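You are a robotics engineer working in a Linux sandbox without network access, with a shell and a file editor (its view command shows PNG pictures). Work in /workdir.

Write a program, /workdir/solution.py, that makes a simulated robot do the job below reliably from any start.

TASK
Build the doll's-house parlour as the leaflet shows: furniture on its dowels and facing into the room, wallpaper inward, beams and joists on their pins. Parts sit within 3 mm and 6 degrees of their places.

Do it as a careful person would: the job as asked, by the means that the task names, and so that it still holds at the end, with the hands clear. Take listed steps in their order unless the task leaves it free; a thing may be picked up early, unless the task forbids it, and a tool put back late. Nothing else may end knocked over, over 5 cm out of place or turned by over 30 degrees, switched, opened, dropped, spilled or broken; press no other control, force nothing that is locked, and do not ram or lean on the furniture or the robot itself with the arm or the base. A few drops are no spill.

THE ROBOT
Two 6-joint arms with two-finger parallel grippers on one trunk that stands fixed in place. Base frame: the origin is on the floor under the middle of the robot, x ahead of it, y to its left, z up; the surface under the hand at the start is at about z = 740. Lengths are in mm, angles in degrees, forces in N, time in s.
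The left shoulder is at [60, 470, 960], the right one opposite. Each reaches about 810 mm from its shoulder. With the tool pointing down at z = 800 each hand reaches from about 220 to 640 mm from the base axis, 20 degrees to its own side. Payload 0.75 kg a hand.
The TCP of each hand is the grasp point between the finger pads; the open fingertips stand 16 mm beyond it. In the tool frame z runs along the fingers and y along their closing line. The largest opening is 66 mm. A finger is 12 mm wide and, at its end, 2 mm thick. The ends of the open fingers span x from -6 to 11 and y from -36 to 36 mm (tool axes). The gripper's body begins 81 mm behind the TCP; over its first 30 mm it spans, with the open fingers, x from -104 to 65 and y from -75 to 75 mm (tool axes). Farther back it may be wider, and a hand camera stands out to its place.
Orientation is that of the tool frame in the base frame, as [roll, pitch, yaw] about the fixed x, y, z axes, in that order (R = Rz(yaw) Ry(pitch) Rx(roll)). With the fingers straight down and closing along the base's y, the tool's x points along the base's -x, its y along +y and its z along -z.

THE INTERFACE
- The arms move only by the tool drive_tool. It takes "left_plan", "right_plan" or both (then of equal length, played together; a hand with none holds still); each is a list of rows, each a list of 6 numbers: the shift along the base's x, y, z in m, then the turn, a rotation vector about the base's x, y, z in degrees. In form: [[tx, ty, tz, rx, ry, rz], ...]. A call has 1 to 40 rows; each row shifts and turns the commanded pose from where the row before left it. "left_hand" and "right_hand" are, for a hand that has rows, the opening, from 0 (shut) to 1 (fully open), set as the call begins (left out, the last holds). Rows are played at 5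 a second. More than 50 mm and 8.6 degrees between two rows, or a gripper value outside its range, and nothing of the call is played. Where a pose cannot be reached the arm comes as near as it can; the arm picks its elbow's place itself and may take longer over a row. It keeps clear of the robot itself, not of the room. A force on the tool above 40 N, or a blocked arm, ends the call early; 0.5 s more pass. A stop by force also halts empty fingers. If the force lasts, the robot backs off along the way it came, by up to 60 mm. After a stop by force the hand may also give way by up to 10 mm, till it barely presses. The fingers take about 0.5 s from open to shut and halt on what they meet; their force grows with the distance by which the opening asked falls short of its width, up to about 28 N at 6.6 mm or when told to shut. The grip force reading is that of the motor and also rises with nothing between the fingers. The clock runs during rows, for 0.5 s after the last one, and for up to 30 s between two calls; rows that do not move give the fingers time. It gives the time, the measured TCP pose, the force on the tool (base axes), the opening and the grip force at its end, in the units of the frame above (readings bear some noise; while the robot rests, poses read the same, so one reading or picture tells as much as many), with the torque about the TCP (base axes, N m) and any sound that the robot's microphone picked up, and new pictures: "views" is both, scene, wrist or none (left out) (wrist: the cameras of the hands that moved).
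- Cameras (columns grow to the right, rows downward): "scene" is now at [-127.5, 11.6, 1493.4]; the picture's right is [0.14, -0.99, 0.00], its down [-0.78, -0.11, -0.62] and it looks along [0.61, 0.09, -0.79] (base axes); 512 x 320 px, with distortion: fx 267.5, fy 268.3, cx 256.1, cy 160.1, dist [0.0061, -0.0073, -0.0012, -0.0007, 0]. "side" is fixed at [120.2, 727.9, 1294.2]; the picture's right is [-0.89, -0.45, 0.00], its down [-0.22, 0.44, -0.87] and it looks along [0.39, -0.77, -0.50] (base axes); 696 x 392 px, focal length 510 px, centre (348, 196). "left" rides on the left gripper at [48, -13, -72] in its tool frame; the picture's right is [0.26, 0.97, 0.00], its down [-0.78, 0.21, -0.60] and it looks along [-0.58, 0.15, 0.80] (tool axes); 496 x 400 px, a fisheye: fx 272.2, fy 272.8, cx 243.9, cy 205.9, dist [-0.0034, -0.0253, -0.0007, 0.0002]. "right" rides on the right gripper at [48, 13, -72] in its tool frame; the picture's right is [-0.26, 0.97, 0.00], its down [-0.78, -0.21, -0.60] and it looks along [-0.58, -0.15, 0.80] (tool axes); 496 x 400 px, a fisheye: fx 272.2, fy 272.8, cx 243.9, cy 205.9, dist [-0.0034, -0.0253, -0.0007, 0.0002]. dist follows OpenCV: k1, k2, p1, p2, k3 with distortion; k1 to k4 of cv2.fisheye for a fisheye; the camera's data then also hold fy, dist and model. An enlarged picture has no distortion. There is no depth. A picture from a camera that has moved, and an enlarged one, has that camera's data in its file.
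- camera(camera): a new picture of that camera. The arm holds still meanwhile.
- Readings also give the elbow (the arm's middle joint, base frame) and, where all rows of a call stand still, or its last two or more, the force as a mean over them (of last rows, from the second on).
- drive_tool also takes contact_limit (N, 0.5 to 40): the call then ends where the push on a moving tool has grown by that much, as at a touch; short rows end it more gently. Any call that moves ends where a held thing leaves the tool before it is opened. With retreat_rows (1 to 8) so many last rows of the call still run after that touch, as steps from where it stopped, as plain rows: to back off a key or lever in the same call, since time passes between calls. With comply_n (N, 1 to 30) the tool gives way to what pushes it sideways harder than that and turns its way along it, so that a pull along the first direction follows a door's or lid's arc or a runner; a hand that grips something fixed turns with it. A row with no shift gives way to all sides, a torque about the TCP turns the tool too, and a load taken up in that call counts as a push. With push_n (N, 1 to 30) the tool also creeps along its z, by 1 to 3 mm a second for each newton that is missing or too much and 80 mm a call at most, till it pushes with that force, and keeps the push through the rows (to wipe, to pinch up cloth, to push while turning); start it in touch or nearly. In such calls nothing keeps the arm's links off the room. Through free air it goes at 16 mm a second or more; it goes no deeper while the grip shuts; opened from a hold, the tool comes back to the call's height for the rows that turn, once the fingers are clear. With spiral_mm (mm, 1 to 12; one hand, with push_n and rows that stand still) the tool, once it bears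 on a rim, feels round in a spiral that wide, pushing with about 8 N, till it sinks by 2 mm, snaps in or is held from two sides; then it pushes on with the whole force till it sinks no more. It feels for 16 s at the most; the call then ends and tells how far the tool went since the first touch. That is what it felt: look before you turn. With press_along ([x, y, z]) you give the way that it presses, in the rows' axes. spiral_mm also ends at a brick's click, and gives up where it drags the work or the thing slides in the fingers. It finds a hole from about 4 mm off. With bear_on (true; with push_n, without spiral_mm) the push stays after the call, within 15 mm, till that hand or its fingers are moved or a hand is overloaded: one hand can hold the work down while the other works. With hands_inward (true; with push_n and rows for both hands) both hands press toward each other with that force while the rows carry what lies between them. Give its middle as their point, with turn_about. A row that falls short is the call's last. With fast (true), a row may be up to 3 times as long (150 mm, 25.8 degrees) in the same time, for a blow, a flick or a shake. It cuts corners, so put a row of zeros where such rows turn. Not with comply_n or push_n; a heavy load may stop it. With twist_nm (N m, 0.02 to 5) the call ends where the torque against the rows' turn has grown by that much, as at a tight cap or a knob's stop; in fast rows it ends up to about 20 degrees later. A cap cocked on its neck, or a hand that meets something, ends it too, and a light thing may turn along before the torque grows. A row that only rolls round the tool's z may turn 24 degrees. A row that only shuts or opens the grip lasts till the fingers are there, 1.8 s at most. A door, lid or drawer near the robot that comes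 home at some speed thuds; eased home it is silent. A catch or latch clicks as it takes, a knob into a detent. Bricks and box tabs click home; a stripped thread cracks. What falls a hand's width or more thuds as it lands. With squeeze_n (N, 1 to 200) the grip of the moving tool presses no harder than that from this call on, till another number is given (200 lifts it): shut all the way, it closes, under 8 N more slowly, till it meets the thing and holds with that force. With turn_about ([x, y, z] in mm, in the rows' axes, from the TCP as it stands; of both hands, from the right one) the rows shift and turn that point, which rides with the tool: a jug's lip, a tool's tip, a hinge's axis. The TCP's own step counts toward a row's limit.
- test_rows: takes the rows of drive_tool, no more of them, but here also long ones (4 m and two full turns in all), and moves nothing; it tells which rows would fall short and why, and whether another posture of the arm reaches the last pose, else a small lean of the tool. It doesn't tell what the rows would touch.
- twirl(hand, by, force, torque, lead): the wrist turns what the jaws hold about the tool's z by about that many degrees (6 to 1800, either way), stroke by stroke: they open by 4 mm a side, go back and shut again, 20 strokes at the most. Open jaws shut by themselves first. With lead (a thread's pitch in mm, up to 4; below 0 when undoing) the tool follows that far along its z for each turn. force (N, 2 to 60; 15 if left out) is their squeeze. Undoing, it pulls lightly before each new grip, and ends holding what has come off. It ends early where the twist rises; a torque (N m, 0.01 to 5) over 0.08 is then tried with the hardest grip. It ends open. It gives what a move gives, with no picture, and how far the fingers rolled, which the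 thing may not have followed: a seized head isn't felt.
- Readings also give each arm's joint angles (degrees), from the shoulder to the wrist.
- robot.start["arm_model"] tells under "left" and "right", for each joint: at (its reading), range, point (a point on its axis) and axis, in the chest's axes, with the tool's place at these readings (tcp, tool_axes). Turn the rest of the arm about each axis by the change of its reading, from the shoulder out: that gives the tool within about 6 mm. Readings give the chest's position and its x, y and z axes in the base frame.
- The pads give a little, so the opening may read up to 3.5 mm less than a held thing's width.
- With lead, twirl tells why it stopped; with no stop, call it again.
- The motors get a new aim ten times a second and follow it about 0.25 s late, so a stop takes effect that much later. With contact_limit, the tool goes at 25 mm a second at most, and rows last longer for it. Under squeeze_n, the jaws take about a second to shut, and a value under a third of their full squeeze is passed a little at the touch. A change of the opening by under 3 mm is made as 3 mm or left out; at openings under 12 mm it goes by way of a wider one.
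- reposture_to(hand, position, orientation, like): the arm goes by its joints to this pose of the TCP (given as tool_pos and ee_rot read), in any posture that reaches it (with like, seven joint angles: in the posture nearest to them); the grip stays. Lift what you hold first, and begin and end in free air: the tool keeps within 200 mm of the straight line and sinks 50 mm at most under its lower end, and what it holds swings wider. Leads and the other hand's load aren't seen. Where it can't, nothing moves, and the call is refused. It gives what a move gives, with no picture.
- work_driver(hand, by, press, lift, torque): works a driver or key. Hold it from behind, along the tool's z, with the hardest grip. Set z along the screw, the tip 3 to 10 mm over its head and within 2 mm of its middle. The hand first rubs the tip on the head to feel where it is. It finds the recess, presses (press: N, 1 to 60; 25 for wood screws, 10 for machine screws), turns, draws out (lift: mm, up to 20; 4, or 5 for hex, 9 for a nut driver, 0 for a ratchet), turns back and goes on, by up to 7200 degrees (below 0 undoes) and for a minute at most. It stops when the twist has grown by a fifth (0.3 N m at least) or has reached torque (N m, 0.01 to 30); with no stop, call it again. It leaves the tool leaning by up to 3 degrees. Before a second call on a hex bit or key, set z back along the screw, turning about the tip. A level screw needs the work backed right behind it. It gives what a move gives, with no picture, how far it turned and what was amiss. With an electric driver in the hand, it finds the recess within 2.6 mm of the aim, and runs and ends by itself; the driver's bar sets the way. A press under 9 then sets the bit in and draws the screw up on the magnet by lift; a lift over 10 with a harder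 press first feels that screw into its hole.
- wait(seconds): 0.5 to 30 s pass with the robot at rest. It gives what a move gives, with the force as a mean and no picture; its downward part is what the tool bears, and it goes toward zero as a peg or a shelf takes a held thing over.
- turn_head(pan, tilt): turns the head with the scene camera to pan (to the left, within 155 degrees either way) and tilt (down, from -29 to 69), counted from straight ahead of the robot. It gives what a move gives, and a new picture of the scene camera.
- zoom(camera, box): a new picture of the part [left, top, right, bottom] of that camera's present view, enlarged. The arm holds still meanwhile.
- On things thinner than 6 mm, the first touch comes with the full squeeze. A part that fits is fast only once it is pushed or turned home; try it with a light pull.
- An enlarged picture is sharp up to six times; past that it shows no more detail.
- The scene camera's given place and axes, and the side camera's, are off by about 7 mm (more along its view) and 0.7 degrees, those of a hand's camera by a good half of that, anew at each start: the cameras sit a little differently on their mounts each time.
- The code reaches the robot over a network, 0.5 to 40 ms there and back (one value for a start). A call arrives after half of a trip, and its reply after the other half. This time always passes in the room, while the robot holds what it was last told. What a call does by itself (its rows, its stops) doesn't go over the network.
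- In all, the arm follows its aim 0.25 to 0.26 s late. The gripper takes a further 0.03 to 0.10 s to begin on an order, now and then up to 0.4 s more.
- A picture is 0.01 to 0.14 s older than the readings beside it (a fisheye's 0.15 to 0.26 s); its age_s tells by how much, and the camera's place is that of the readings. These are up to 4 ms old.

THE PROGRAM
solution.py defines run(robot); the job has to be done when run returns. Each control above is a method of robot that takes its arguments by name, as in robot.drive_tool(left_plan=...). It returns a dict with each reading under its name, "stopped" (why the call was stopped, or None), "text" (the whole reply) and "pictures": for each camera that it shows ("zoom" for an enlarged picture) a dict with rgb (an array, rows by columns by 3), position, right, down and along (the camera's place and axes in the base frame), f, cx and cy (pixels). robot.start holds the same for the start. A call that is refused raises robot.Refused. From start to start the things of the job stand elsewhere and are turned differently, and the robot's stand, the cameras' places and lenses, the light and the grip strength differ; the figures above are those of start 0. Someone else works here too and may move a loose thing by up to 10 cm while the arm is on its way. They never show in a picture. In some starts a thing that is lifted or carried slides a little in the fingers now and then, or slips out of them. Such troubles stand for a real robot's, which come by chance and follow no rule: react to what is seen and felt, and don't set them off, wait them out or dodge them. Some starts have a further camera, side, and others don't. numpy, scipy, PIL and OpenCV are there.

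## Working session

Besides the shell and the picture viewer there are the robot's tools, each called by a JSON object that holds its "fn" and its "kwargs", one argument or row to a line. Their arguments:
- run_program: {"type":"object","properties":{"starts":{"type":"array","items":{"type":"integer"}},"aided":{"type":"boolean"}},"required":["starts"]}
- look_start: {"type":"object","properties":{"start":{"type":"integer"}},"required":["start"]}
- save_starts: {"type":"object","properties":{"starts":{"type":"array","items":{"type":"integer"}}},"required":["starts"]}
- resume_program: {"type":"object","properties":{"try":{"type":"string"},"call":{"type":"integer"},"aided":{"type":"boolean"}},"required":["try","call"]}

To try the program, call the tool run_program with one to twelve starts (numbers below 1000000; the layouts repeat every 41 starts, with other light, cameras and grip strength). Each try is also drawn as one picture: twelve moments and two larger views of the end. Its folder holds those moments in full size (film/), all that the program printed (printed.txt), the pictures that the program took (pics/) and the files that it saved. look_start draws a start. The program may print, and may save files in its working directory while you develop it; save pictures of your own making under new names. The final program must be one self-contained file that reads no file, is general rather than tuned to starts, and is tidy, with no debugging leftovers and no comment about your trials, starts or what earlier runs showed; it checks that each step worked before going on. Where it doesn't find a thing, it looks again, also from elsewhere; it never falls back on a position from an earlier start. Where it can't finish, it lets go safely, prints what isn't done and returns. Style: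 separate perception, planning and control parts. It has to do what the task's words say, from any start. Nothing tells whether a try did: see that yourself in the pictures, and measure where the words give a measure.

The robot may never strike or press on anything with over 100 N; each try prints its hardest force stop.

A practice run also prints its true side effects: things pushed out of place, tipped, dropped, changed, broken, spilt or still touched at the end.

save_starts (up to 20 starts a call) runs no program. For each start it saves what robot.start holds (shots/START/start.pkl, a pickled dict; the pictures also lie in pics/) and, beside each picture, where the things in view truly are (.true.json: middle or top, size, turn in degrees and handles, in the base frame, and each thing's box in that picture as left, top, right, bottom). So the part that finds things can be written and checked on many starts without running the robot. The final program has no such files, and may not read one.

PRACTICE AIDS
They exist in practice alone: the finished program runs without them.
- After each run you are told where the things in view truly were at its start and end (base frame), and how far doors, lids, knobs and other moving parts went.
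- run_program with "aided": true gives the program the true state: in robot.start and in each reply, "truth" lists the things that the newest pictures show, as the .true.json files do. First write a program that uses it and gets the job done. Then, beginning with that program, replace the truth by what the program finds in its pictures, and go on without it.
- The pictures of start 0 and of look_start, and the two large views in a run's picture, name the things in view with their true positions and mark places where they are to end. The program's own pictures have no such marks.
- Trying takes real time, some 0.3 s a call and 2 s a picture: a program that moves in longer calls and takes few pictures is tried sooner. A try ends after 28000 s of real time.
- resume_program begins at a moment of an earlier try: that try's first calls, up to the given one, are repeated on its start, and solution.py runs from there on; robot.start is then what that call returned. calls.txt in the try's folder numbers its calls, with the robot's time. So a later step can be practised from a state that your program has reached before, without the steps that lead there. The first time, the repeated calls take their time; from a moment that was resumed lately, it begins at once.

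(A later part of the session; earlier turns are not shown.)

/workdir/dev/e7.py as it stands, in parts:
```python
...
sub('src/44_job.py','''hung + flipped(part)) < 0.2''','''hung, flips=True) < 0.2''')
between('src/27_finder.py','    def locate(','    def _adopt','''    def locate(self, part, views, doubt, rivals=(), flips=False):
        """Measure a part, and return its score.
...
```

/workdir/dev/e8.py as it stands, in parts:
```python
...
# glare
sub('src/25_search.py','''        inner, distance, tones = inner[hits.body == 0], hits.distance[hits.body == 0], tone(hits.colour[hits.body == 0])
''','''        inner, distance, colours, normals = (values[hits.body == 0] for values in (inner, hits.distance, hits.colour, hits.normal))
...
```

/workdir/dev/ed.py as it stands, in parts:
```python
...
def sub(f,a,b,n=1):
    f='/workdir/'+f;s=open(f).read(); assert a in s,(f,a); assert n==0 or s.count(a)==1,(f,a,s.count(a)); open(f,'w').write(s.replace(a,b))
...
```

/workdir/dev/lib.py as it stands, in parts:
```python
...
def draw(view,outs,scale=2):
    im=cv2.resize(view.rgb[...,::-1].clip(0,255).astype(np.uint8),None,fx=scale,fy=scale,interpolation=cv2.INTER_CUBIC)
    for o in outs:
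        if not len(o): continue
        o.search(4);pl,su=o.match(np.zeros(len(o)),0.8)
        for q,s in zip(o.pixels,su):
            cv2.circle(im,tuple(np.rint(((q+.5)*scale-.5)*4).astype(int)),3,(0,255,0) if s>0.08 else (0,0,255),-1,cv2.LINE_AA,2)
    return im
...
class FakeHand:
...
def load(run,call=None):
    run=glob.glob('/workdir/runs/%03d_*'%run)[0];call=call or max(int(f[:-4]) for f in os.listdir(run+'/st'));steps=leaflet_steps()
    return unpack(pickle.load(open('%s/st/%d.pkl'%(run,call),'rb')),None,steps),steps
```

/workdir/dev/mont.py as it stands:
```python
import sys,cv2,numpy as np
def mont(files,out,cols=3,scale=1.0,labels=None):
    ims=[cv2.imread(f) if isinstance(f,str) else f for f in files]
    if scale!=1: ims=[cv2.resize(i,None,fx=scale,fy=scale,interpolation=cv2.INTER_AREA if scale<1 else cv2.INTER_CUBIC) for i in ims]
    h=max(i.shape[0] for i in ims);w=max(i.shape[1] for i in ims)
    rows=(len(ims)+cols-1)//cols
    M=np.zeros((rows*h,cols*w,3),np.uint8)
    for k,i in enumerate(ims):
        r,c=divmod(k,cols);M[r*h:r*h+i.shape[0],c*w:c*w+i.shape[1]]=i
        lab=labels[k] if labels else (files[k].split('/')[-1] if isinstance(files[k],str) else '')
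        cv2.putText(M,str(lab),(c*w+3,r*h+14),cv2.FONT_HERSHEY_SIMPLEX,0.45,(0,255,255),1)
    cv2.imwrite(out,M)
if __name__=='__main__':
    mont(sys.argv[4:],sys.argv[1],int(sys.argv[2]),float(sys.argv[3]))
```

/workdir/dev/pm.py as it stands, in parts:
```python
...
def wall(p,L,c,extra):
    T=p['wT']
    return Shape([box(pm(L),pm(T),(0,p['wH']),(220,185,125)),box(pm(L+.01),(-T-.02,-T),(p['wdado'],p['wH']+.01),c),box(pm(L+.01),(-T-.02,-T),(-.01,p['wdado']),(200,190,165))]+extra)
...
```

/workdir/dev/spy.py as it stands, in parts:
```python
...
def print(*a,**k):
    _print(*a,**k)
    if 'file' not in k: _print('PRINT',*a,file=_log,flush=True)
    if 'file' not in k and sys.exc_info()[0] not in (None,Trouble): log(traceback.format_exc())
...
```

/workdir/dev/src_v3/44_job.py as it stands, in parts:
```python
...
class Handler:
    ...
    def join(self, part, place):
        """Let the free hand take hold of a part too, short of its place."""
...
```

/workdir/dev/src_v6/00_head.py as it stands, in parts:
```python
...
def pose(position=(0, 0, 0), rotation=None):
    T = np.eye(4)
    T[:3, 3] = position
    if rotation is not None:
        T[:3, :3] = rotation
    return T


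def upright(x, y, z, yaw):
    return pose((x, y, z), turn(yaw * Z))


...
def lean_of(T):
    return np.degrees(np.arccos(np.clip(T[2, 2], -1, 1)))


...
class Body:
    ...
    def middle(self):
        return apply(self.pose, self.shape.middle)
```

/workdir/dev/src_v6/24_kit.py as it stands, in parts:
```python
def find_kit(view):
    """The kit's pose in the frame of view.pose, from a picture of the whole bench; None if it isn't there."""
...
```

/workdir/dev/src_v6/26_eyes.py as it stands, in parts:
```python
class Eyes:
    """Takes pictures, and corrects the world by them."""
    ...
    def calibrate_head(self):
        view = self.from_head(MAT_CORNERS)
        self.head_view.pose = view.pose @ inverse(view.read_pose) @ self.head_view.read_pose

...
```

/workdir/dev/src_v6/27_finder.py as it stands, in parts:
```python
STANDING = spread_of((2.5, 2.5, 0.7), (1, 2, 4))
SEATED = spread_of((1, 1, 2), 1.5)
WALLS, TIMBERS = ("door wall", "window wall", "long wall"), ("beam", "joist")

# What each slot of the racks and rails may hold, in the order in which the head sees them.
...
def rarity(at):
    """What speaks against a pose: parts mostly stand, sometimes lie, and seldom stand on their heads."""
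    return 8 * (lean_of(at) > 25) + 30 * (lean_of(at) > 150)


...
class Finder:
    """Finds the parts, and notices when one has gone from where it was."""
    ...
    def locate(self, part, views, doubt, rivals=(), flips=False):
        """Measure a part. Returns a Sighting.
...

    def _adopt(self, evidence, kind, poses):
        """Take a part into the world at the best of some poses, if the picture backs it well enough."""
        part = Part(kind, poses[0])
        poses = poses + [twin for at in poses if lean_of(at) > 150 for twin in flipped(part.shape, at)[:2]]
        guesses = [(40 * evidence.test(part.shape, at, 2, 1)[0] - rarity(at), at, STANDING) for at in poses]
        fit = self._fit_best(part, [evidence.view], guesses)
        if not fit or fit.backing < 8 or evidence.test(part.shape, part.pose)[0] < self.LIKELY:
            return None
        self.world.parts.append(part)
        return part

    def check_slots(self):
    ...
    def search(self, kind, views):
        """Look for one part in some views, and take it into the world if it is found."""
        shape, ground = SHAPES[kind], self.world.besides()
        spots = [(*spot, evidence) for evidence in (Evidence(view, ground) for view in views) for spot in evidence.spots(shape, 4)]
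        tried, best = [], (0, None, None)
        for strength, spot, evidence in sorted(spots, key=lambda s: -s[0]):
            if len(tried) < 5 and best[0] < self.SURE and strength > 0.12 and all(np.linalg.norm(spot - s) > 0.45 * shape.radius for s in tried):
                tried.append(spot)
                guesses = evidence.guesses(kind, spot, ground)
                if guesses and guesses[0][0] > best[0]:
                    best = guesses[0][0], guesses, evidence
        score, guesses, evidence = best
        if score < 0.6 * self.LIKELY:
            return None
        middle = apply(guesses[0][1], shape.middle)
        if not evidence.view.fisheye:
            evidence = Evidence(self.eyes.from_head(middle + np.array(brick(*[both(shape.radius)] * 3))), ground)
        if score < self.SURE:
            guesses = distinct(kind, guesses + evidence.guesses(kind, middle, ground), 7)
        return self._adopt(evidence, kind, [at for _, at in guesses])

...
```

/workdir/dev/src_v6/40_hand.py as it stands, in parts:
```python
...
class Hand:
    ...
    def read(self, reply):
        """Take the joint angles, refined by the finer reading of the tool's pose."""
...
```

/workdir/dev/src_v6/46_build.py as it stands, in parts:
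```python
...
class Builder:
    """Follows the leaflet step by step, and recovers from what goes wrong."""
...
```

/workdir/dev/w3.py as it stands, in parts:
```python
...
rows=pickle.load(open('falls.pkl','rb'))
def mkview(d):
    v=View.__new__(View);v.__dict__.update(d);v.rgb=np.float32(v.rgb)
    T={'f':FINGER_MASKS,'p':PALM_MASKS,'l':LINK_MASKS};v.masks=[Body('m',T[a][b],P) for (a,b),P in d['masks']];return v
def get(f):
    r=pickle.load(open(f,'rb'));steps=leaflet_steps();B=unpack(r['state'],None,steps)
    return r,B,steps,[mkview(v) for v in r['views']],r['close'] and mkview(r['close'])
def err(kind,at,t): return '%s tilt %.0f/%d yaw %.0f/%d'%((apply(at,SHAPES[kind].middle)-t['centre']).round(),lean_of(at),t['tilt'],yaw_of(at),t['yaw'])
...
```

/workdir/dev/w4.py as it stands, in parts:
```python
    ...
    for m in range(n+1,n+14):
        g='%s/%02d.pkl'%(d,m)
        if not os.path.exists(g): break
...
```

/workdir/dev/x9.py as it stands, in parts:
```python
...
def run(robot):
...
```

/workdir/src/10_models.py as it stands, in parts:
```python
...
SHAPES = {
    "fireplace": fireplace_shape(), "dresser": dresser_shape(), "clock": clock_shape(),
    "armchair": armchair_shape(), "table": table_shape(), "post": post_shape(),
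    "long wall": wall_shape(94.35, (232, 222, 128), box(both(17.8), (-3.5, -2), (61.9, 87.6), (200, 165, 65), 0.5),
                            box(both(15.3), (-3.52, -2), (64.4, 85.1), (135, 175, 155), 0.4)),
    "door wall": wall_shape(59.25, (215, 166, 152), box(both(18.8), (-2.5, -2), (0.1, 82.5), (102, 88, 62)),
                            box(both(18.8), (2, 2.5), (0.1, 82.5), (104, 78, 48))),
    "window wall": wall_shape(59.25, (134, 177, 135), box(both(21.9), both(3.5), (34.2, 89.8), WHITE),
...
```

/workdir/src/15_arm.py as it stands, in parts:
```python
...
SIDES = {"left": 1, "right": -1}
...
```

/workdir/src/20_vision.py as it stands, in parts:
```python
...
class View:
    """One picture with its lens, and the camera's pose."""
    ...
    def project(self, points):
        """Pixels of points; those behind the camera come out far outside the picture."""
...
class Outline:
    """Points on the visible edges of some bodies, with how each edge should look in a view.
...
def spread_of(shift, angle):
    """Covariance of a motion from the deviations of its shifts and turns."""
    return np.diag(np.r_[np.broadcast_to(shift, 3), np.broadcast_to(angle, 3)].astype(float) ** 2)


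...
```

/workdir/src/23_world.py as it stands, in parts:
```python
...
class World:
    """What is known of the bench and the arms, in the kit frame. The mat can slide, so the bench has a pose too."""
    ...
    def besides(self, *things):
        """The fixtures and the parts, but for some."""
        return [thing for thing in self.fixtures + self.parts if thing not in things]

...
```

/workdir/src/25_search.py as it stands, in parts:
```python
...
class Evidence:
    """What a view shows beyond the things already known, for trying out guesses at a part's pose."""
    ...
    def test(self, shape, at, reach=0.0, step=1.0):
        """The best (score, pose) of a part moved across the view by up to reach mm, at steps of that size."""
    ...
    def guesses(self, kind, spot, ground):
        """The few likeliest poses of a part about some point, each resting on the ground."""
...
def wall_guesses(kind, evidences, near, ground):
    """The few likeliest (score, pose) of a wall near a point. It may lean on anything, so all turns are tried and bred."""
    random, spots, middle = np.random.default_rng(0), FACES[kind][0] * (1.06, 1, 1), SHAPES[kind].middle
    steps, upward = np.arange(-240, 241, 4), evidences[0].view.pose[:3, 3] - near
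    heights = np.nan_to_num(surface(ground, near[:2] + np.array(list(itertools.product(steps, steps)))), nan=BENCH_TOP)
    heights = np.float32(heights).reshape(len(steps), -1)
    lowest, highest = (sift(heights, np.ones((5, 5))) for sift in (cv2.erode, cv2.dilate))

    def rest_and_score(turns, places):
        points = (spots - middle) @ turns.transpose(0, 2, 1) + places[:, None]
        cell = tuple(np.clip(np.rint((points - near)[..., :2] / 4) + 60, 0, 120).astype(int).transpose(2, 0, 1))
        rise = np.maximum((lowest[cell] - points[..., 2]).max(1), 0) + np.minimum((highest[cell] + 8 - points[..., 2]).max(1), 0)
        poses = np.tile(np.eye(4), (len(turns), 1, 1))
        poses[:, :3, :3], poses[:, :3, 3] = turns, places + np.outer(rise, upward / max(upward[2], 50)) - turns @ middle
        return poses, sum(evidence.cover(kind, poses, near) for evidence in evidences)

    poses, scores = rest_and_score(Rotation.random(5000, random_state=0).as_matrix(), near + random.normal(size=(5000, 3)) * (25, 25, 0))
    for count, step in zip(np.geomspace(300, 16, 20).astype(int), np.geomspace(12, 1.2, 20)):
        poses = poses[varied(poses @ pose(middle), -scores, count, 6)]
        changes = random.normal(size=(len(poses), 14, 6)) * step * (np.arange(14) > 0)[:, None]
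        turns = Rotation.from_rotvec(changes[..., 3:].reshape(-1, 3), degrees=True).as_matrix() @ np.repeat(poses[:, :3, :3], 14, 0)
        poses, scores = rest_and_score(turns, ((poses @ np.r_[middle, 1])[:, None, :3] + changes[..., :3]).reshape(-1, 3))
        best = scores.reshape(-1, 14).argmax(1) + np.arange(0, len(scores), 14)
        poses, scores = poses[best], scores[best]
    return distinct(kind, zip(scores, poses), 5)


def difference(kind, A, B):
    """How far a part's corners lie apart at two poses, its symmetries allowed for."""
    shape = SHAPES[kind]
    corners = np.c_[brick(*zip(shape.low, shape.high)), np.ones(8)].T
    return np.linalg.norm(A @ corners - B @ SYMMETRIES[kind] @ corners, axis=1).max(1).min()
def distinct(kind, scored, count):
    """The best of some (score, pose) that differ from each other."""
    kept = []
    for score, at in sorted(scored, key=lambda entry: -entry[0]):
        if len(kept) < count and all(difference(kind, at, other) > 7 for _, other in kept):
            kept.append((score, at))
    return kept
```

```bash
cd /workdir/dev; cat > w7.py <<'EOF'
# replay the first looks of earlier runs; print the walls' scores
from lib import *
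from multiprocessing import Pool
class FL:
    def __init__(s,run): s.run,s.n,s.listeners=run,2,[]
    def call(s,control,**k):
        s.n+=1;n='scene' if control=='turn_head' else 'zoom';f='%s/pics/%03d_%s'%(s.run,s.n,n)
        d=json.load(open(f+'.json'));d['rgb']=cv2.imread(f+'.png')[...,::-1];return {'pictures':{n:d}}
def one(run):
    L=FL(run);v=View(L.call('turn_head')['pictures']['scene']);w=World(find_kit(v),[FakeHand(n) for n in SIDES]);B=Builder(w,Eyes(L,w,v))
    B.eyes.calibrate_head();out=[]
    ad=Finder._adopt
    def _adopt(s,e,kind,poses):
        p=ad(s,e,kind,poses)
        if kind in WALLS:
            w.parts.remove(p) if p else None
            sc={(k,y):e.test(SHAPES[k],upright(*poses[0][:2,3],0,y),8,1.5)[0] for k in WALLS for y in (-90,90)}
            r=sorted(sc,key=lambda x:-sc[x]);out.append('%s%+d %.2f (%s%+d %.2f) %s'%(r[0][0][0],r[0][1],sc[r[0]],r[1][0][0],r[1][1],sc[r[1]],'' if p is None else np.r_[p.pose[:3,3],lean_of(p.pose)].round(0).astype(int)))
            w.parts.append(p) if p else None
        return p
    Finder._adopt=_adopt;B.finder.check_slots();Finder._adopt=ad
    return run[-12:]+' '+' | '.join(out)
if __name__=='__main__':
    runs=sorted(glob.glob('/workdir/runs/04[13]_*'))[::int(sys.argv[1])]
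    with Pool(2) as P:
        for o in P.imap(one,runs): print(o)
EOF
export OMP_NUM_THREADS=1; time python3 w7.py 2; cp ../src/10_models.py /tmp/m_old.py; sed -i 's/wall_shape(59.25, (215, 166, 152), box(both(18.8), (-2.5, -2), (0.1, 82.5), (102, 88, 62)),/wall_shape(59.25, (221, 178, 164), box(both(18.8), (-2.5, -2), (0.1, 82.5), (104, 76, 44)),/; s/(0.1, 82.5), (104, 78, 48))),/(0.1, 82.5), (104, 76, 44))),/' ../src/10_models.py; grep -n -A1 '"door wall": wall_shape' ../src/10_models.py; python3 w7.py 2
```

```text
041_start100 d-90 1.54 (d+90 0.64) [-45 272   0   2] | w-90 1.31 (w+90 0.39) [ 25 272   0   2] | l-90 1.22 (l+90 0.33) [ 95 272   0   3]
041_start103 d-90 1.56 (d+90 0.66) [-48 271   0   1] | w-90 1.29 (w+90 0.38) [ 26 272   0   2] | l-90 1.19 (l+90 0.29) [ 96 273   0   2]
/041_start83 d-90 1.47 (d+90 0.70) [-46 272   0   2] | w-90 1.32 (w+90 0.52) [ 26 272   0   2] | l-90 1.26 (l+90 0.73) [ 95 272   0   2]
/041_start86 d-90 1.50 (d+90 0.66) [-46 272   0   2] | w-90 1.30 (w+90 0.37) [ 26 272   0   2] | l-90 1.17 (l+90 0.33) [ 97 273   0   1]
/041_start89 d-90 1.33 (d+90 0.60) [-46 272   0   2] | w-90 1.07 (w+90 0.35) [ 25 272   0   2] | l-90 1.20 (l+90 0.47) [ 95 272   0   3]
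/041_start95 d-90 1.35 (d+90 0.54) [-45 272   0   2] | w-90 1.38 (w+90 0.35) [ 25 272   0   2] | l-90 1.20 (l+90 0.27) [ 95 273   0   2]
043_start125 d-90 1.48 (d+90 0.84) [-46 272   0   2] | w-90 1.29 (d-90 0.28) [ 24 272   0   3] | l-90 1.19 (l+90 0.26) [ 95 272   0   3]
043_start131 d-90 1.50 (d+90 0.79) [-46 272   0   2] | w-90 1.40 (d-90 0.33) [ 24 272   0   3] | l-90 1.21 (l+90 0.24) [ 94 272   0   3]
043_start136 d-90 1.62 (d+90 0.88) [-46 272   0   2] | w-90 1.29 (w+90 0.35) [ 24 272   0   3] | l-90 1.13 (l+90 0.25) [ 95 272   0   2]
043_start143 d-90 1.39 (d+90 0.56) [-46 272   0   2] | w-90 1.37 (w+90 0.32) [ 25 272   0   2] | l-90 1.17 (l+90 0.25) [ 96 273   0   2]
043_start146 d-90 1.41 (d+90 0.55) [-46 272   0   2] | w-90 1.35 (w+90 0.32) [ 24 272   0   3] | l-90 1.20 (l+90 0.24) [ 94 272   0   3]
043_start150 d-90 1.71 (d+90 0.93) [-47 271   0   1] | w-90 1.30 (w+90 0.35) [ 24 272   0   2] | l-90 1.18 (l+90 0.29) [ 94 272   0   3]
142:    "door wall": wall_shape(59.25, (221, 178, 164), box(both(18.8), (-2.5, -2), (0.1, 82.5), (104, 76, 44)),
143-                            box(both(18.8), (2, 2.5), (0.1, 82.5), (104, 76, 44))),
041_start100 d-90 1.41 (d+90 0.61) [-45 272   0   2] | w-90 1.31 (w+90 0.39) [ 25 272   0   2] | l-90 1.22 (l+90 0.33) [ 95 272   0   3]
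041_start103 d-90 1.47 (d+90 0.64) [-46 271   0   2] | w-90 1.29 (w+90 0.38) [ 26 272   0   2] | l-90 1.19 (l+90 0.29) [ 96 273   0   2]
/041_start83 d-90 1.35 (d+90 0.67) [-46 272   0   2] | w-90 1.32 (w+90 0.52) [ 26 272   0   2] | l-90 1.26 (l+90 0.73) [ 95 272   0   2]
/041_start86 d-90 1.42 (d+90 0.64) [-46 272   0   2] | w-90 1.30 (w+90 0.37) [ 26 272   0   2] | l-90 1.17 (l+90 0.33) [ 97 273   0   1]
/041_start89 d-90 1.28 (d+90 0.57) [-46 272   0   2] | w-90 1.07 (w+90 0.35) [ 25 272   0   2] | l-90 1.20 (l+90 0.47) [ 95 272   0   3]
/041_start95 d-90 1.28 (d+90 0.52) [-45 272   0   2] | w-90 1.38 (w+90 0.35) [ 25 272   0   2] | l-90 1.20 (l+90 0.27) [ 95 273   0   2]
043_start125 d-90 1.47 (d+90 0.86) [-46 272   0   2] | w-90 1.29 (d-90 0.28) [ 24 272   0   3] | l-90 1.19 (l+90 0.26) [ 95 272   0   3]
043_start131 d-90 1.37 (d+90 0.76) [-47 271   0   1] | w-90 1.40 (d-90 0.33) [ 24 272   0   3] | l-90 1.21 (l+90 0.24) [ 94 272   0   3]
043_start136 d-90 1.58 (d+90 0.86) [-46 272   0   2] | w-90 1.29 (w+90 0.35) [ 24 272   0   3] | l-90 1.13 (l+90 0.25) [ 95 272   0   2]
043_start143 d-90 1.33 (d+90 0.54) [-46 272   0   2] | w-90 1.37 (w+90 0.32) [ 25 272   0   2] | l-90 1.17 (l+90 0.25) [ 96 273   0   2]
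043_start146 d-90 1.31 (d+90 0.56) [-46 272   0   2] | w-90 1.35 (w+90 0.32) [ 25 272   0   3] | l-90 1.20 (l+90 0.24) [ 94 272   0   3]
043_start150 d-90 1.61 (d+90 0.91) [-46 271   0   2] | w-90 1.30 (w+90 0.35) [ 24 272   0   2] | l-90 1.18 (l+90 0.29) [ 94 272   0   3]
real	0m16.219s
user	0m31.283s
sys	0m0.242s
```

```bash
cd /workdir; cat dev/ed.py; python3 - <<'EOF'
import sys;sys.path.insert(0,'dev')
import re
p='src/25_search.py';s=open(p).read()
s=s.replace('''        poses, scores = poses[best], scores[best]
    return distinct(kind, zip(scores, poses), 5)
''','''        poses, scores = poses[best], scores[best]
    return distinct(kind, [(sum(evidence.test(SHAPES[kind], at, 0, 2.5)[0] for evidence in evidences), at)
                           for _, at in distinct(kind, zip(scores, poses), 6)], 5)


def likely_poses(kind, evidence, near, ground):
    return wall_guesses(kind, [evidence], near, ground) if kind in WALLS else evidence.guesses(kind, near, ground)
''')
open(p,'w').write(s)
p='src/27_finder.py';s=open(p).read()
s=s.replace('guesses = evidence.guesses(kind, spot, ground)','guesses = likely_poses(kind, evidence, spot, ground)')
s=s.replace('guesses + evidence.guesses(kind, middle, ground)','guesses + likely_poses(kind, evidence, middle, ground)')
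s=s.replace('''SEATED = spread_of((1, 1, 2), 1.5)
''','''SEATED = spread_of((1, 1, 2), 1.5)
FALLEN = spread_of(6, 4)
''')
s=s.replace('''    def _adopt(self, evidence, kind, poses):''','''    def _adopt(self, evidence, kind, poses, doubt=STANDING):''')
s=s.replace('- rarity(at), at, STANDING) for at in poses]','- rarity(at), at, doubt) for at in poses]')
s=s.replace('return self._adopt(evidence, kind, [at for _, at in guesses])','return self._adopt(evidence, kind, [at for _, at in guesses], FALLEN if kind in WALLS else STANDING)')
open(p,'w').write(s)
EOF
cd dev; cat > w8.py <<'EOF'
from w3 import *
def one(k):
    r,B,steps,views,close=get(rows[k]);kind,t=r['kind'],r['truth']
    if t['centre'][2]<-100: return ''
    t0=time.time();B.eyes.from_head=lambda pts:close
    out=[]
    ad=Finder._adopt
    def _adopt(s,e,kind,poses,d):
        out.append('cand %.2f %s'%(e.test(SHAPES[kind],poses[0],0,2.5)[0],err(kind,poses[0],t)));return ad(s,e,kind,poses,d)
    Finder._adopt=_adopt;p=B.finder.search(kind,views);Finder._adopt=ad
    if p: B.world.parts.remove(p)
    return '%2d %-11s %s => %s t%.0f'%(k,kind,out,p and '%.2f %s'%(Evidence(close,B.world.besides()).test(p.shape,p.pose)[0],err(kind,p.pose,t)),time.time()-t0)
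if __name__=='__main__':
    with Pool(2) as P:
        for o in P.imap(one,[int(a) for a in sys.argv[1:]] or range(len(rows))): print(o)
EOF
OMP_NUM_THREADS=1 python3 w8.py
```

```text
import re
def sub(f,a,b,n=1):
    f='/workdir/'+f;s=open(f).read(); assert a in s,(f,a); assert n==0 or s.count(a)==1,(f,a,s.count(a)); open(f,'w').write(s.replace(a,b))
def between(f,a,b,new):
    """replace from the start of a up to (not including) b"""
    f='/workdir/'+f;s=open(f).read();i=s.index(a);j=s.index(b,i+1) if b else len(s);open(f,'w').write(s[:i]+new+s[j:])
 0 long wall   ['cand 1.27 [-16.  -4.  18.] tilt 94/96 yaw -83/-92'] => 1.56 [-12.  -2.   9.] tilt 95/96 yaw -92/-92 t2
 1 window wall ['cand 1.13 [ 6.  2. -2.] tilt 90/90 yaw -47/-46'] => 1.17 [-3. -1.  4.] tilt 90/90 yaw -46/-46 t5
 2 window wall ['cand 0.09 [171. 370. -38.] tilt 62/5 yaw -11/1'] => None t5
 3 door wall   ['cand 1.78 [ 6.  4. -6.] tilt 91/90 yaw -47/-49'] => 1.99 [ 4.  2. -4.] tilt 91/90 yaw -49/-49 t2
 4 door wall   ['cand 2.24 [1. 0. 1.] tilt 90/90 yaw -86/-84'] => 2.26 [-2. -0.  2.] tilt 90/90 yaw -84/-84 t2
 5 long wall   ['cand 2.19 [ 5. -0. -4.] tilt 60/54 yaw -78/-77'] => 2.24 [ 2. -0. -2.] tilt 55/54 yaw -76/-77 t2
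 6 door wall   ['cand 1.58 [-42. -10.  60.] tilt 88/92 yaw -71/-79'] => 1.49 [-44.  -9.  62.] tilt 88/92 yaw 10/-79 t2
 7 long wall   ['cand 0.53 [-75. -44. 114.] tilt 82/88 yaw -134/-83'] => 0.59 [-96.  13. 124.] tilt 86/88 yaw -164/-83 t6

 9 long wall   ['cand 1.16 [-14.  -4.  16.] tilt 12/11 yaw -74/-77'] => 1.26 [-8. -3. 10.] tilt 10/11 yaw -76/-77 t2
10 long wall   ['cand 1.19 [ 1. -2.  3.] tilt 87/90 yaw -84/-85'] => 1.24 [-2. -0.  1.] tilt 88/90 yaw -86/-85 t2
11 window wall ['cand 2.06 [-1.  1.  3.] tilt 91/90 yaw 74/76'] => 2.28 [-1. -0.  1.] tilt 89/90 yaw 76/76 t2
12 door wall   ['cand 1.95 [-2. -2.  4.] tilt 91/89 yaw -64/-64'] => 1.83 [-2. -1.  2.] tilt 88/89 yaw -64/-64 t2

14 long wall   ['cand 0.00 [-65. 477.  -2.] tilt 143/12 yaw -168/-91'] => None t5
15 long wall   ['cand 1.13 [-12.  -6.  12.] tilt 95/95 yaw -89/-93'] => 1.21 [-62. -23.  54.] tilt 98/95 yaw -92/-93 t2
16 window wall ['cand 1.53 [-17.  -1.  23.] tilt 90/88 yaw 89/89'] => 1.80 [-17.  -1.  18.] tilt 90/88 yaw 89/89 t2
17 door wall   ['cand 2.06 [ 1.  0. -2.] tilt 55/54 yaw -154/-153'] => 2.09 [ 2. -0. -2.] tilt 55/54 yaw -153/-153 t2
18 long wall   ['cand 0.39 [-39. 323.   5.] tilt 140/44 yaw -162/-90'] => 0.60 [-39. 322.   3.] tilt 137/44 yaw -161/-90 t5
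19 long wall   ['cand 1.87 [-9.  2. 12.] tilt 53/41 yaw -103/-104'] => 2.01 [ 2.  0. -2.] tilt 42/41 yaw -104/-104 t2
20 window wall ['cand 0.00 [-410. -824.   50.] tilt 107/77 yaw -13/-163'] => None t5
21 long wall   ['cand 1.39 [ 4.  0. -4.] tilt 76/58 yaw -125/-129'] => 1.54 [ 2.  1. -2.] tilt 60/58 yaw -126/-129 t2
22 long wall   ['cand 1.02 [-19.  -3.  22.] tilt 94/93 yaw -119/-122'] => 1.48 [-21.  -3.  19.] tilt 93/93 yaw -122/-122 t2
23 window wall ['cand 1.27 [-6. -2.  8.] tilt 98/98 yaw -144/-139'] => 1.55 [-4. -1.  3.] tilt 99/98 yaw -138/-139 t6
24 door wall   ['cand 1.43 [-5.  3.  8.] tilt 86/86 yaw -126/-125'] => 1.91 [-2.  0.  5.] tilt 86/86 yaw -125/-125 t2
25 long wall   ['cand 1.51 [-3. -0.  1.] tilt 77/90 yaw 179/179'] => 1.84 [-0.  0.  3.] tilt 89/90 yaw 179/179 t2
```

```bash
cd /workdir; python3 - <<'EOF'
import sys;sys.path.insert(0,'dev')
from ed import *
sub('src/27_finder.py','''    def _adopt(self, evidence, kind, poses, doubt=STANDING):''','''    def survey(self, wall, views):
        """Measure a fallen wall afresh in views from several sides, since one alone hardly shows how far off it lies."""
        ground = self.world.besides(wall)
        guesses = wall_guesses(wall.name, [Evidence(view, ground) for view in views], wall.middle, ground)
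        return self.locate(wall, views, FALLEN, [(at, FALLEN) for _, at in guesses])

    def _adopt(self, evidence, kind, poses, doubt=STANDING):''')
EOF
cd dev; cat > w9.py <<'EOF'
from w3 import *
def fish(f):
    d=os.path.dirname(f);n=int(os.path.basename(f)[:-4]);out=[]
    for m in range(n+1,n+13):
        g='%s/%02d.pkl'%(d,m)
        if not os.path.exists(g): break
        q=pickle.load(open(g,'rb'))
        if not q['views'][0]['fisheye']: break
        out.append(mkview(q['views'][0]))
    return out
def one(k):
    r,B,steps,views,close=get(rows[k]);kind,t=r['kind'],r['truth'];fv=fish(rows[k])
    if t['centre'][2]<-100 or not fv: return ''
    B.eyes.from_head=lambda pts:close
    p=B.finder.search(kind,views)
    if not p:
        for v in fv:
            p=B.finder.search(kind,[v])
            if p: break
    if not p: return '%d none'%k
    o='%2d %-11s %s'%(k,kind,err(kind,p.pose,t));t0=time.time()
    fv=sorted(fv,key=lambda v:np.linalg.norm(v.project(t['centre'])-(244,170)))[:2]
    s=B.finder.survey(p,[close]+fv);g=B.world.besides(p)
    return o+' => %s %s %s px %s t%.0f'%(err(kind,p.pose,t),s.__dict__,['%.2f'%Evidence(v,g).test(p.shape,p.pose)[0] for v in [close]+fv],[v.project(t['centre']).round() for v in fv],time.time()-t0)
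if __name__=='__main__':
    with Pool(2) as P:
        for o in P.imap(one,[int(a) for a in sys.argv[1:]] or range(len(rows))):
            if o: print(o.replace('np.','').replace('array',''))
EOF
OMP_NUM_THREADS=1 python3 w9.py
```

```text
 2 window wall [-10.  19.  38.] tilt 119/5 yaw -55/1 => [-15. 207. -10.] tilt 139/5 yaw 97/1 {'clear': True_, 'absent': False_} ['0.09', '0.00', '0.02'] px [([309.,  89.]), ([235., 281.])] t3
 3 door wall   [ 4.  2. -4.] tilt 91/90 yaw -49/-49 => [-0.  0.  1.] tilt 90/90 yaw -48/-49 {'clear': True_, 'absent': False_} ['2.04', '2.18', '1.19'] px [([256.,  62.]), ([340., 260.])] t4
 4 door wall   [-2. -0.  2.] tilt 90/90 yaw -84/-84 => [-1. -0.  1.] tilt 90/90 yaw -84/-84 {'clear': True_, 'absent': False_} ['2.23', '2.03', '1.13'] px [([188.,  89.]), ([293., 257.])] t3
 5 long wall   [ 2. -0. -2.] tilt 55/54 yaw -76/-77 => [ 1. -0. -1.] tilt 54/54 yaw -77/-77 {'clear': True_, 'absent': False_} ['2.26', '1.62', '0.00'] px [([194.,  68.]), ([416.,  -2.])] t3
 7 long wall   [-96.  13. 124.] tilt 86/88 yaw -164/-83 => [-159.   67.   53.] tilt 43/88 yaw -106/-83 {'clear': False_, 'absent': False_} ['0.50', '0.00', '0.00'] px [([203.,  68.]), ([405.,  -1.])] t3
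 9 long wall   [-8. -3. 10.] tilt 10/11 yaw -76/-77 => [-0. -0.  2.] tilt 11/11 yaw -76/-77 {'clear': True_, 'absent': False_} ['1.30', '0.93', '0.45'] px [([238., 161.]), ([ 69., 140.])] t3
14 long wall   [-69. 576.  28.] tilt 53/12 yaw -33/-91 => [-69. 576.  28.] tilt 53/12 yaw -33/-91 {'clear': False, 'absent': False} ['0.00', '0.00', '0.00'] px [([317., 120.]), ([334., 160.])] t2
15 long wall   [-62. -23.  54.] tilt 98/95 yaw -92/-93 => [-5. -1.  3.] tilt 95/95 yaw -94/-93 {'clear': True_, 'absent': False_} ['1.44', '0.73', '1.26'] px [([183., 198.]), ([386., 150.])] t3
18 long wall   [-39. 322.   3.] tilt 137/44 yaw -161/-90 => [-19. 358.  35.] tilt 50/44 yaw 19/-90 {'clear': False_, 'absent': False_} ['-0.07', '0.38', '0.00'] px [([234., 190.]), ([360., 141.])] t3
19 long wall   [ 2.  0. -2.] tilt 42/41 yaw -104/-104 => [ 0.  0. -0.] tilt 41/41 yaw -104/-104 {'clear': True_, 'absent': False_} ['2.01', '1.54', '1.53'] px [([318., 129.]), ([307., 232.])] t3
20 window wall [-121.  -22.   42.] tilt 142/77 yaw -89/-163 => [-155.  -22.   41.] tilt 11/77 yaw 95/-163 {'clear': True_, 'absent': False_} ['0.84', '0.90', '0.85'] px [([244., 201.]), ([423., 140.])] t3
21 long wall   [ 2.  1. -2.] tilt 60/58 yaw -126/-129 => [-1.  0.  1.] tilt 60/58 yaw -129/-129 {'clear': True_, 'absent': False_} ['1.55', '0.92', '1.37'] px [([128.,  25.]), ([257., -22.])] t3
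22 long wall   [-21.  -3.  19.] tilt 93/93 yaw -122/-122 => [-2.  1.  1.] tilt 92/93 yaw -122/-122 {'clear': True_, 'absent': False_} ['1.57', '1.01', '1.61'] px [([188., 200.]), ([178.,  74.])] t3
25 long wall   [-0.  0.  3.] tilt 89/90 yaw 179/179 => [2. 1. 0.] tilt 88/90 yaw 179/179 {'clear': True_, 'absent': False_} ['1.80', '1.91', '1.44'] px [([234., 185.]), ([204., 178.])] t3
```

```bash
cd /workdir/dev; cat > w10.py <<'EOF'
from w3 import *
ims=[]
for k in (20,7,18,14,2,6):
    r,B,steps,views,close=get(rows[k]);kind,t=r['kind'],r['truth'];g=B.world.besides()
    print(k,kind,t['centre'].round(),[(p.name,p.middle.round(),round(lean_of(p.pose))) for p in B.world.parts if p.name in WALLS])
    ev=[Evidence(v,g) for v in views]
    spots=sorted([(*s,e) for e in ev for s in e.spots(SHAPES[kind],4)],key=lambda s:-s[0])
    print('   ',[('%.2f'%s[0],s[1][:2].round()) for s in spots[:6]])
    print('   ',[('%.2f'%s,err(kind,at,t)) for s,at in wall_guesses(kind,[Evidence(close,g)],t['centre']*(1,1,0),g)[:2]])
    im=draw(close,[Outline(close,[p],B.world.besides(p)) for p in B.world.parts if p.name in WALLS],1)
    cv2.imwrite('/tmp/w5_%d.png'%k,im);ims.append('/tmp/w5_%d.png'%k)
os.system('python3 mont.py /tmp/w5.png 3 0.9 '+' '.join(ims))
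EOF
OMP_NUM_THREADS=1 python3 w10.py | sed 's/array//g'
```

```text
20 window wall [123. 299.  14.] [('door wall', ([-48., 272.,  54.]), 2), ('long wall', ([ 76., 289.,  16.]), 78)]
    [('0.83', ([-142.,   63.])), ('0.82', ([-142.,   65.])), ('0.82', ([-119.,  162.])), ('0.79', ([-117.,  168.])), ('0.77', ([-143.,   58.])), ('0.51', ([117., 319.]))]
    [('0.50', '[-156.  -26.   39.] tilt 169/77 yaw -97/-163'), ('0.45', '[-82. -89.  62.] tilt 69/77 yaw 157/-163')]
7 long wall [-74. 205.  20.] [('window wall', ([ 27., 272.,  54.]), 3), ('door wall', ([-76., 236.,  78.]), 59)]
    [('0.86', ([-103.,  229.])), ('0.84', ([-104.,  227.])), ('0.80', ([-91., 126.])), ('0.79', ([-93., 126.])), ('0.78', ([ 32., 283.])), ('0.78', ([ 32., 288.]))]
    [('0.49', '[-67. -55. 109.] tilt 76/88 yaw -140/-83'), ('0.33', '[-93.  10. 124.] tilt 107/88 yaw -139/-83')]
18 long wall [ 58. 274.  54.] [('door wall', ([-48., 272.,  54.]), 1), ('window wall', ([ 27., 272.,  53.]), 2)]
    [('0.51', ([ 99., 195.])), ('0.49', ([ 97., 194.])), ('0.45', ([ 65., 553.])), ('0.43', ([104., 462.])), ('0.40', ([-180.,  -44.])), ('0.39', ([-179.,   46.]))]
    [('0.30', '[-98.  45.  45.] tilt 75/44 yaw -159/-90'), ('0.14', '[-62. -27. -12.] tilt 139/44 yaw -82/-90')]
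14 long wall [ 80. 123.  58.] [('door wall', ([-47., 272.,  53.]), 2), ('window wall', ([ 27., 272.,  54.]), 3)]
    [('0.68', ([117., 183.])), ('0.64', ([119., 182.])), ('0.43', ([ 32., 552.])), ('0.43', ([ 69., 466.])), ('0.42', ([-180.,  -56.])), ('0.41', ([-180.,  -49.]))]
    [('0.21', '[ -1. 112. -18.] tilt 133/12 yaw -90/-91'), ('0.17', '[-108.  -29.   84.] tilt 126/12 yaw -166/-91')]
2 window wall [-2. 98. 77.] [('door wall', ([-47., 272.,  54.]), 2), ('long wall', ([169., 134.,   3.]), 98)]
    [('0.60', ([ 89., 115.])), ('0.56', ([ 88., 114.])), ('0.51', ([-38., 310.])), ('0.47', ([-37., 313.])), ('0.47', ([120.,  28.])), ('0.45', ([-37., 241.]))]
    [('0.19', '[-114.  -76.    2.] tilt 81/5 yaw -136/1'), ('0.01', '[ 54. -60.   4.] tilt 95/5 yaw 168/1')]
6 door wall [-49. 245.  26.] [('window wall', ([ 27., 272.,  54.]), 3), ('long wall', ([-86., 205.,  48.]), 55)]
    [('0.92', ([-68., 282.])), ('0.92', ([-68., 280.])), ('0.91', ([-58., 206.])), ('0.90', ([-54., 205.])), ('0.67', ([  5., 256.])), ('0.55', ([ 10., 257.]))]
    [('1.60', '[-45.  -8.  64.] tilt 89/92 yaw -165/-79'), ('1.49', '[-33.  -6.  48.] tilt 91/92 yaw -76/-79')]
```

View /tmp/w5.png

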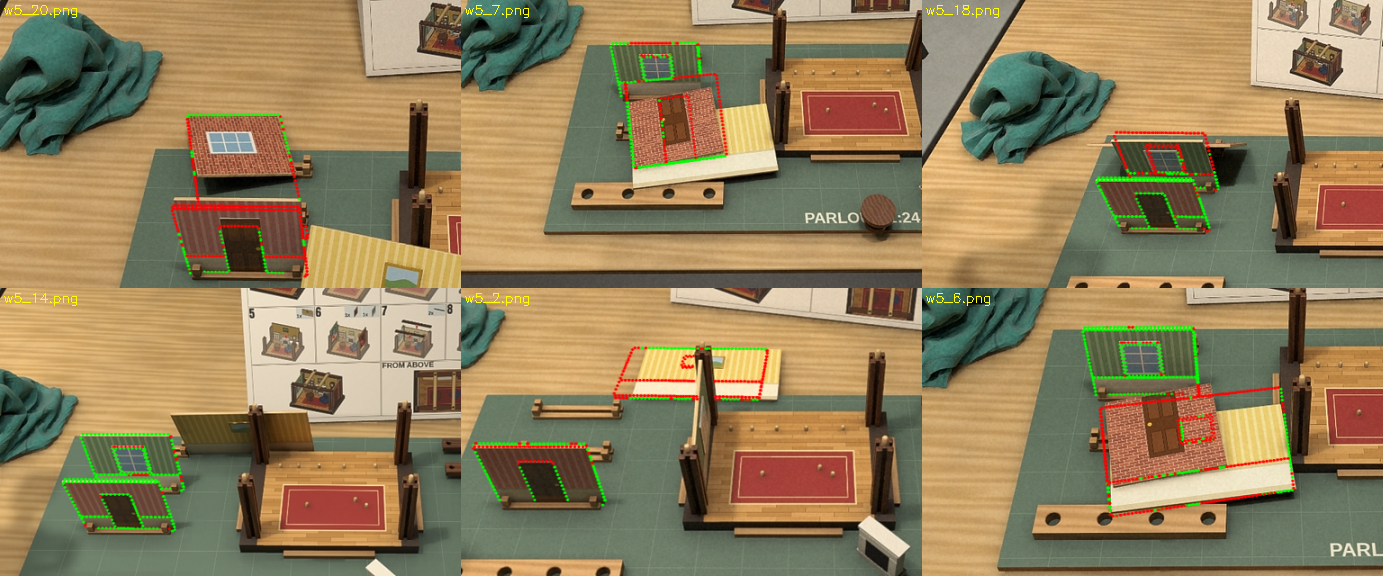

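```bash
cd /workdir; python3 - <<'EOF'
import sys;sys.path.insert(0,'dev')
from ed import *
sub('src/27_finder.py','''        if score < 0.6 * self.LIKELY:
            return None''','''        if score < (0.7 if kind in WALLS else 0.6 * self.LIKELY):
            return None''')
EOF
cd dev; sed -i 's/^    t0=time.time();B.eyes.from_head=lambda pts:close/    t0=time.time();B.eyes.from_head=lambda pts:close/' w8.py; OMP_NUM_THREADS=1 python3 w8.py | cut -c1-150; OMP_NUM_THREADS=1 python3 w9.py 2 14 18 20 7
```

```text
 0 long wall   ['cand 1.27 [-16.  -4.  18.] tilt 94/96 yaw -83/-92'] => 1.56 [-12.  -2.   9.] tilt 95/96 yaw -92/-92 t2
 1 window wall ['cand 1.13 [ 6.  2. -2.] tilt 90/90 yaw -47/-46'] => 1.17 [-3. -1.  4.] tilt 90/90 yaw -46/-46 t5
 2 window wall [] => None t4
 3 door wall   ['cand 1.78 [ 6.  4. -6.] tilt 91/90 yaw -47/-49'] => 1.99 [ 4.  2. -4.] tilt 91/90 yaw -49/-49 t2
 4 door wall   ['cand 2.24 [1. 0. 1.] tilt 90/90 yaw -86/-84'] => 2.26 [-2. -0.  2.] tilt 90/90 yaw -84/-84 t2
 5 long wall   ['cand 2.19 [ 5. -0. -4.] tilt 60/54 yaw -78/-77'] => 2.24 [ 2. -0. -2.] tilt 55/54 yaw -76/-77 t2
 6 door wall   ['cand 1.58 [-42. -10.  60.] tilt 88/92 yaw -71/-79'] => 1.49 [-44.  -9.  62.] tilt 88/92 yaw 10/-79 t2
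 7 long wall   [] => None t4

 9 long wall   ['cand 1.16 [-14.  -4.  16.] tilt 12/11 yaw -74/-77'] => 1.26 [-8. -3. 10.] tilt 10/11 yaw -76/-77 t2
10 long wall   ['cand 1.19 [ 1. -2.  3.] tilt 87/90 yaw -84/-85'] => 1.24 [-2. -0.  1.] tilt 88/90 yaw -86/-85 t2
11 window wall ['cand 2.06 [-1.  1.  3.] tilt 91/90 yaw 74/76'] => 2.28 [-1. -0.  1.] tilt 89/90 yaw 76/76 t2
12 door wall   ['cand 1.95 [-2. -2.  4.] tilt 91/89 yaw -64/-64'] => 1.83 [-2. -1.  2.] tilt 88/89 yaw -64/-64 t2

14 long wall   ['cand 0.00 [-65. 477.  -2.] tilt 143/12 yaw -168/-91'] => None t5
15 long wall   ['cand 1.13 [-12.  -6.  12.] tilt 95/95 yaw -89/-93'] => 1.21 [-62. -23.  54.] tilt 98/95 yaw -92/-93 t2
16 window wall ['cand 1.53 [-17.  -1.  23.] tilt 90/88 yaw 89/89'] => 1.80 [-17.  -1.  18.] tilt 90/88 yaw 89/89 t2
17 door wall   ['cand 2.06 [ 1.  0. -2.] tilt 55/54 yaw -154/-153'] => 2.09 [ 2. -0. -2.] tilt 55/54 yaw -153/-153 t2
18 long wall   ['cand 0.39 [-39. 323.   5.] tilt 140/44 yaw -162/-90'] => 0.60 [-39. 322.   3.] tilt 137/44 yaw -161/-90 t5
19 long wall   ['cand 1.87 [-9.  2. 12.] tilt 53/41 yaw -103/-104'] => 2.01 [ 2.  0. -2.] tilt 42/41 yaw -104/-104 t2
20 window wall [] => None t4
21 long wall   ['cand 1.39 [ 4.  0. -4.] tilt 76/58 yaw -125/-129'] => 1.54 [ 2.  1. -2.] tilt 60/58 yaw -126/-129 t2
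22 long wall   ['cand 1.02 [-19.  -3.  22.] tilt 94/93 yaw -119/-122'] => 1.48 [-21.  -3.  19.] tilt 93/93 yaw -122/-122 t2
23 window wall ['cand 1.27 [-6. -2.  8.] tilt 98/98 yaw -144/-139'] => 1.55 [-4. -1.  3.] tilt 99/98 yaw -138/-139 t5
24 door wall   ['cand 1.43 [-5.  3.  8.] tilt 86/86 yaw -126/-125'] => 1.91 [-2.  0.  5.] tilt 86/86 yaw -125/-125 t2
25 long wall   ['cand 1.51 [-3. -0.  1.] tilt 77/90 yaw 179/179'] => 1.84 [-0.  0.  3.] tilt 89/90 yaw 179/179 t2
2 none
14 none
18 long wall   [-39. 322.   3.] tilt 137/44 yaw -161/-90 => [-19. 358.  35.] tilt 50/44 yaw 19/-90 {'clear': False_, 'absent': False_} ['-0.07', '0.38', '0.00'] px [([234., 190.]), ([360., 141.])] t3
20 window wall [-121.  -22.   42.] tilt 142/77 yaw -89/-163 => [-155.  -22.   41.] tilt 11/77 yaw 95/-163 {'clear': True_, 'absent': False_} ['0.84', '0.90', '0.85'] px [([244., 201.]), ([423., 140.])] t3
7 none
```

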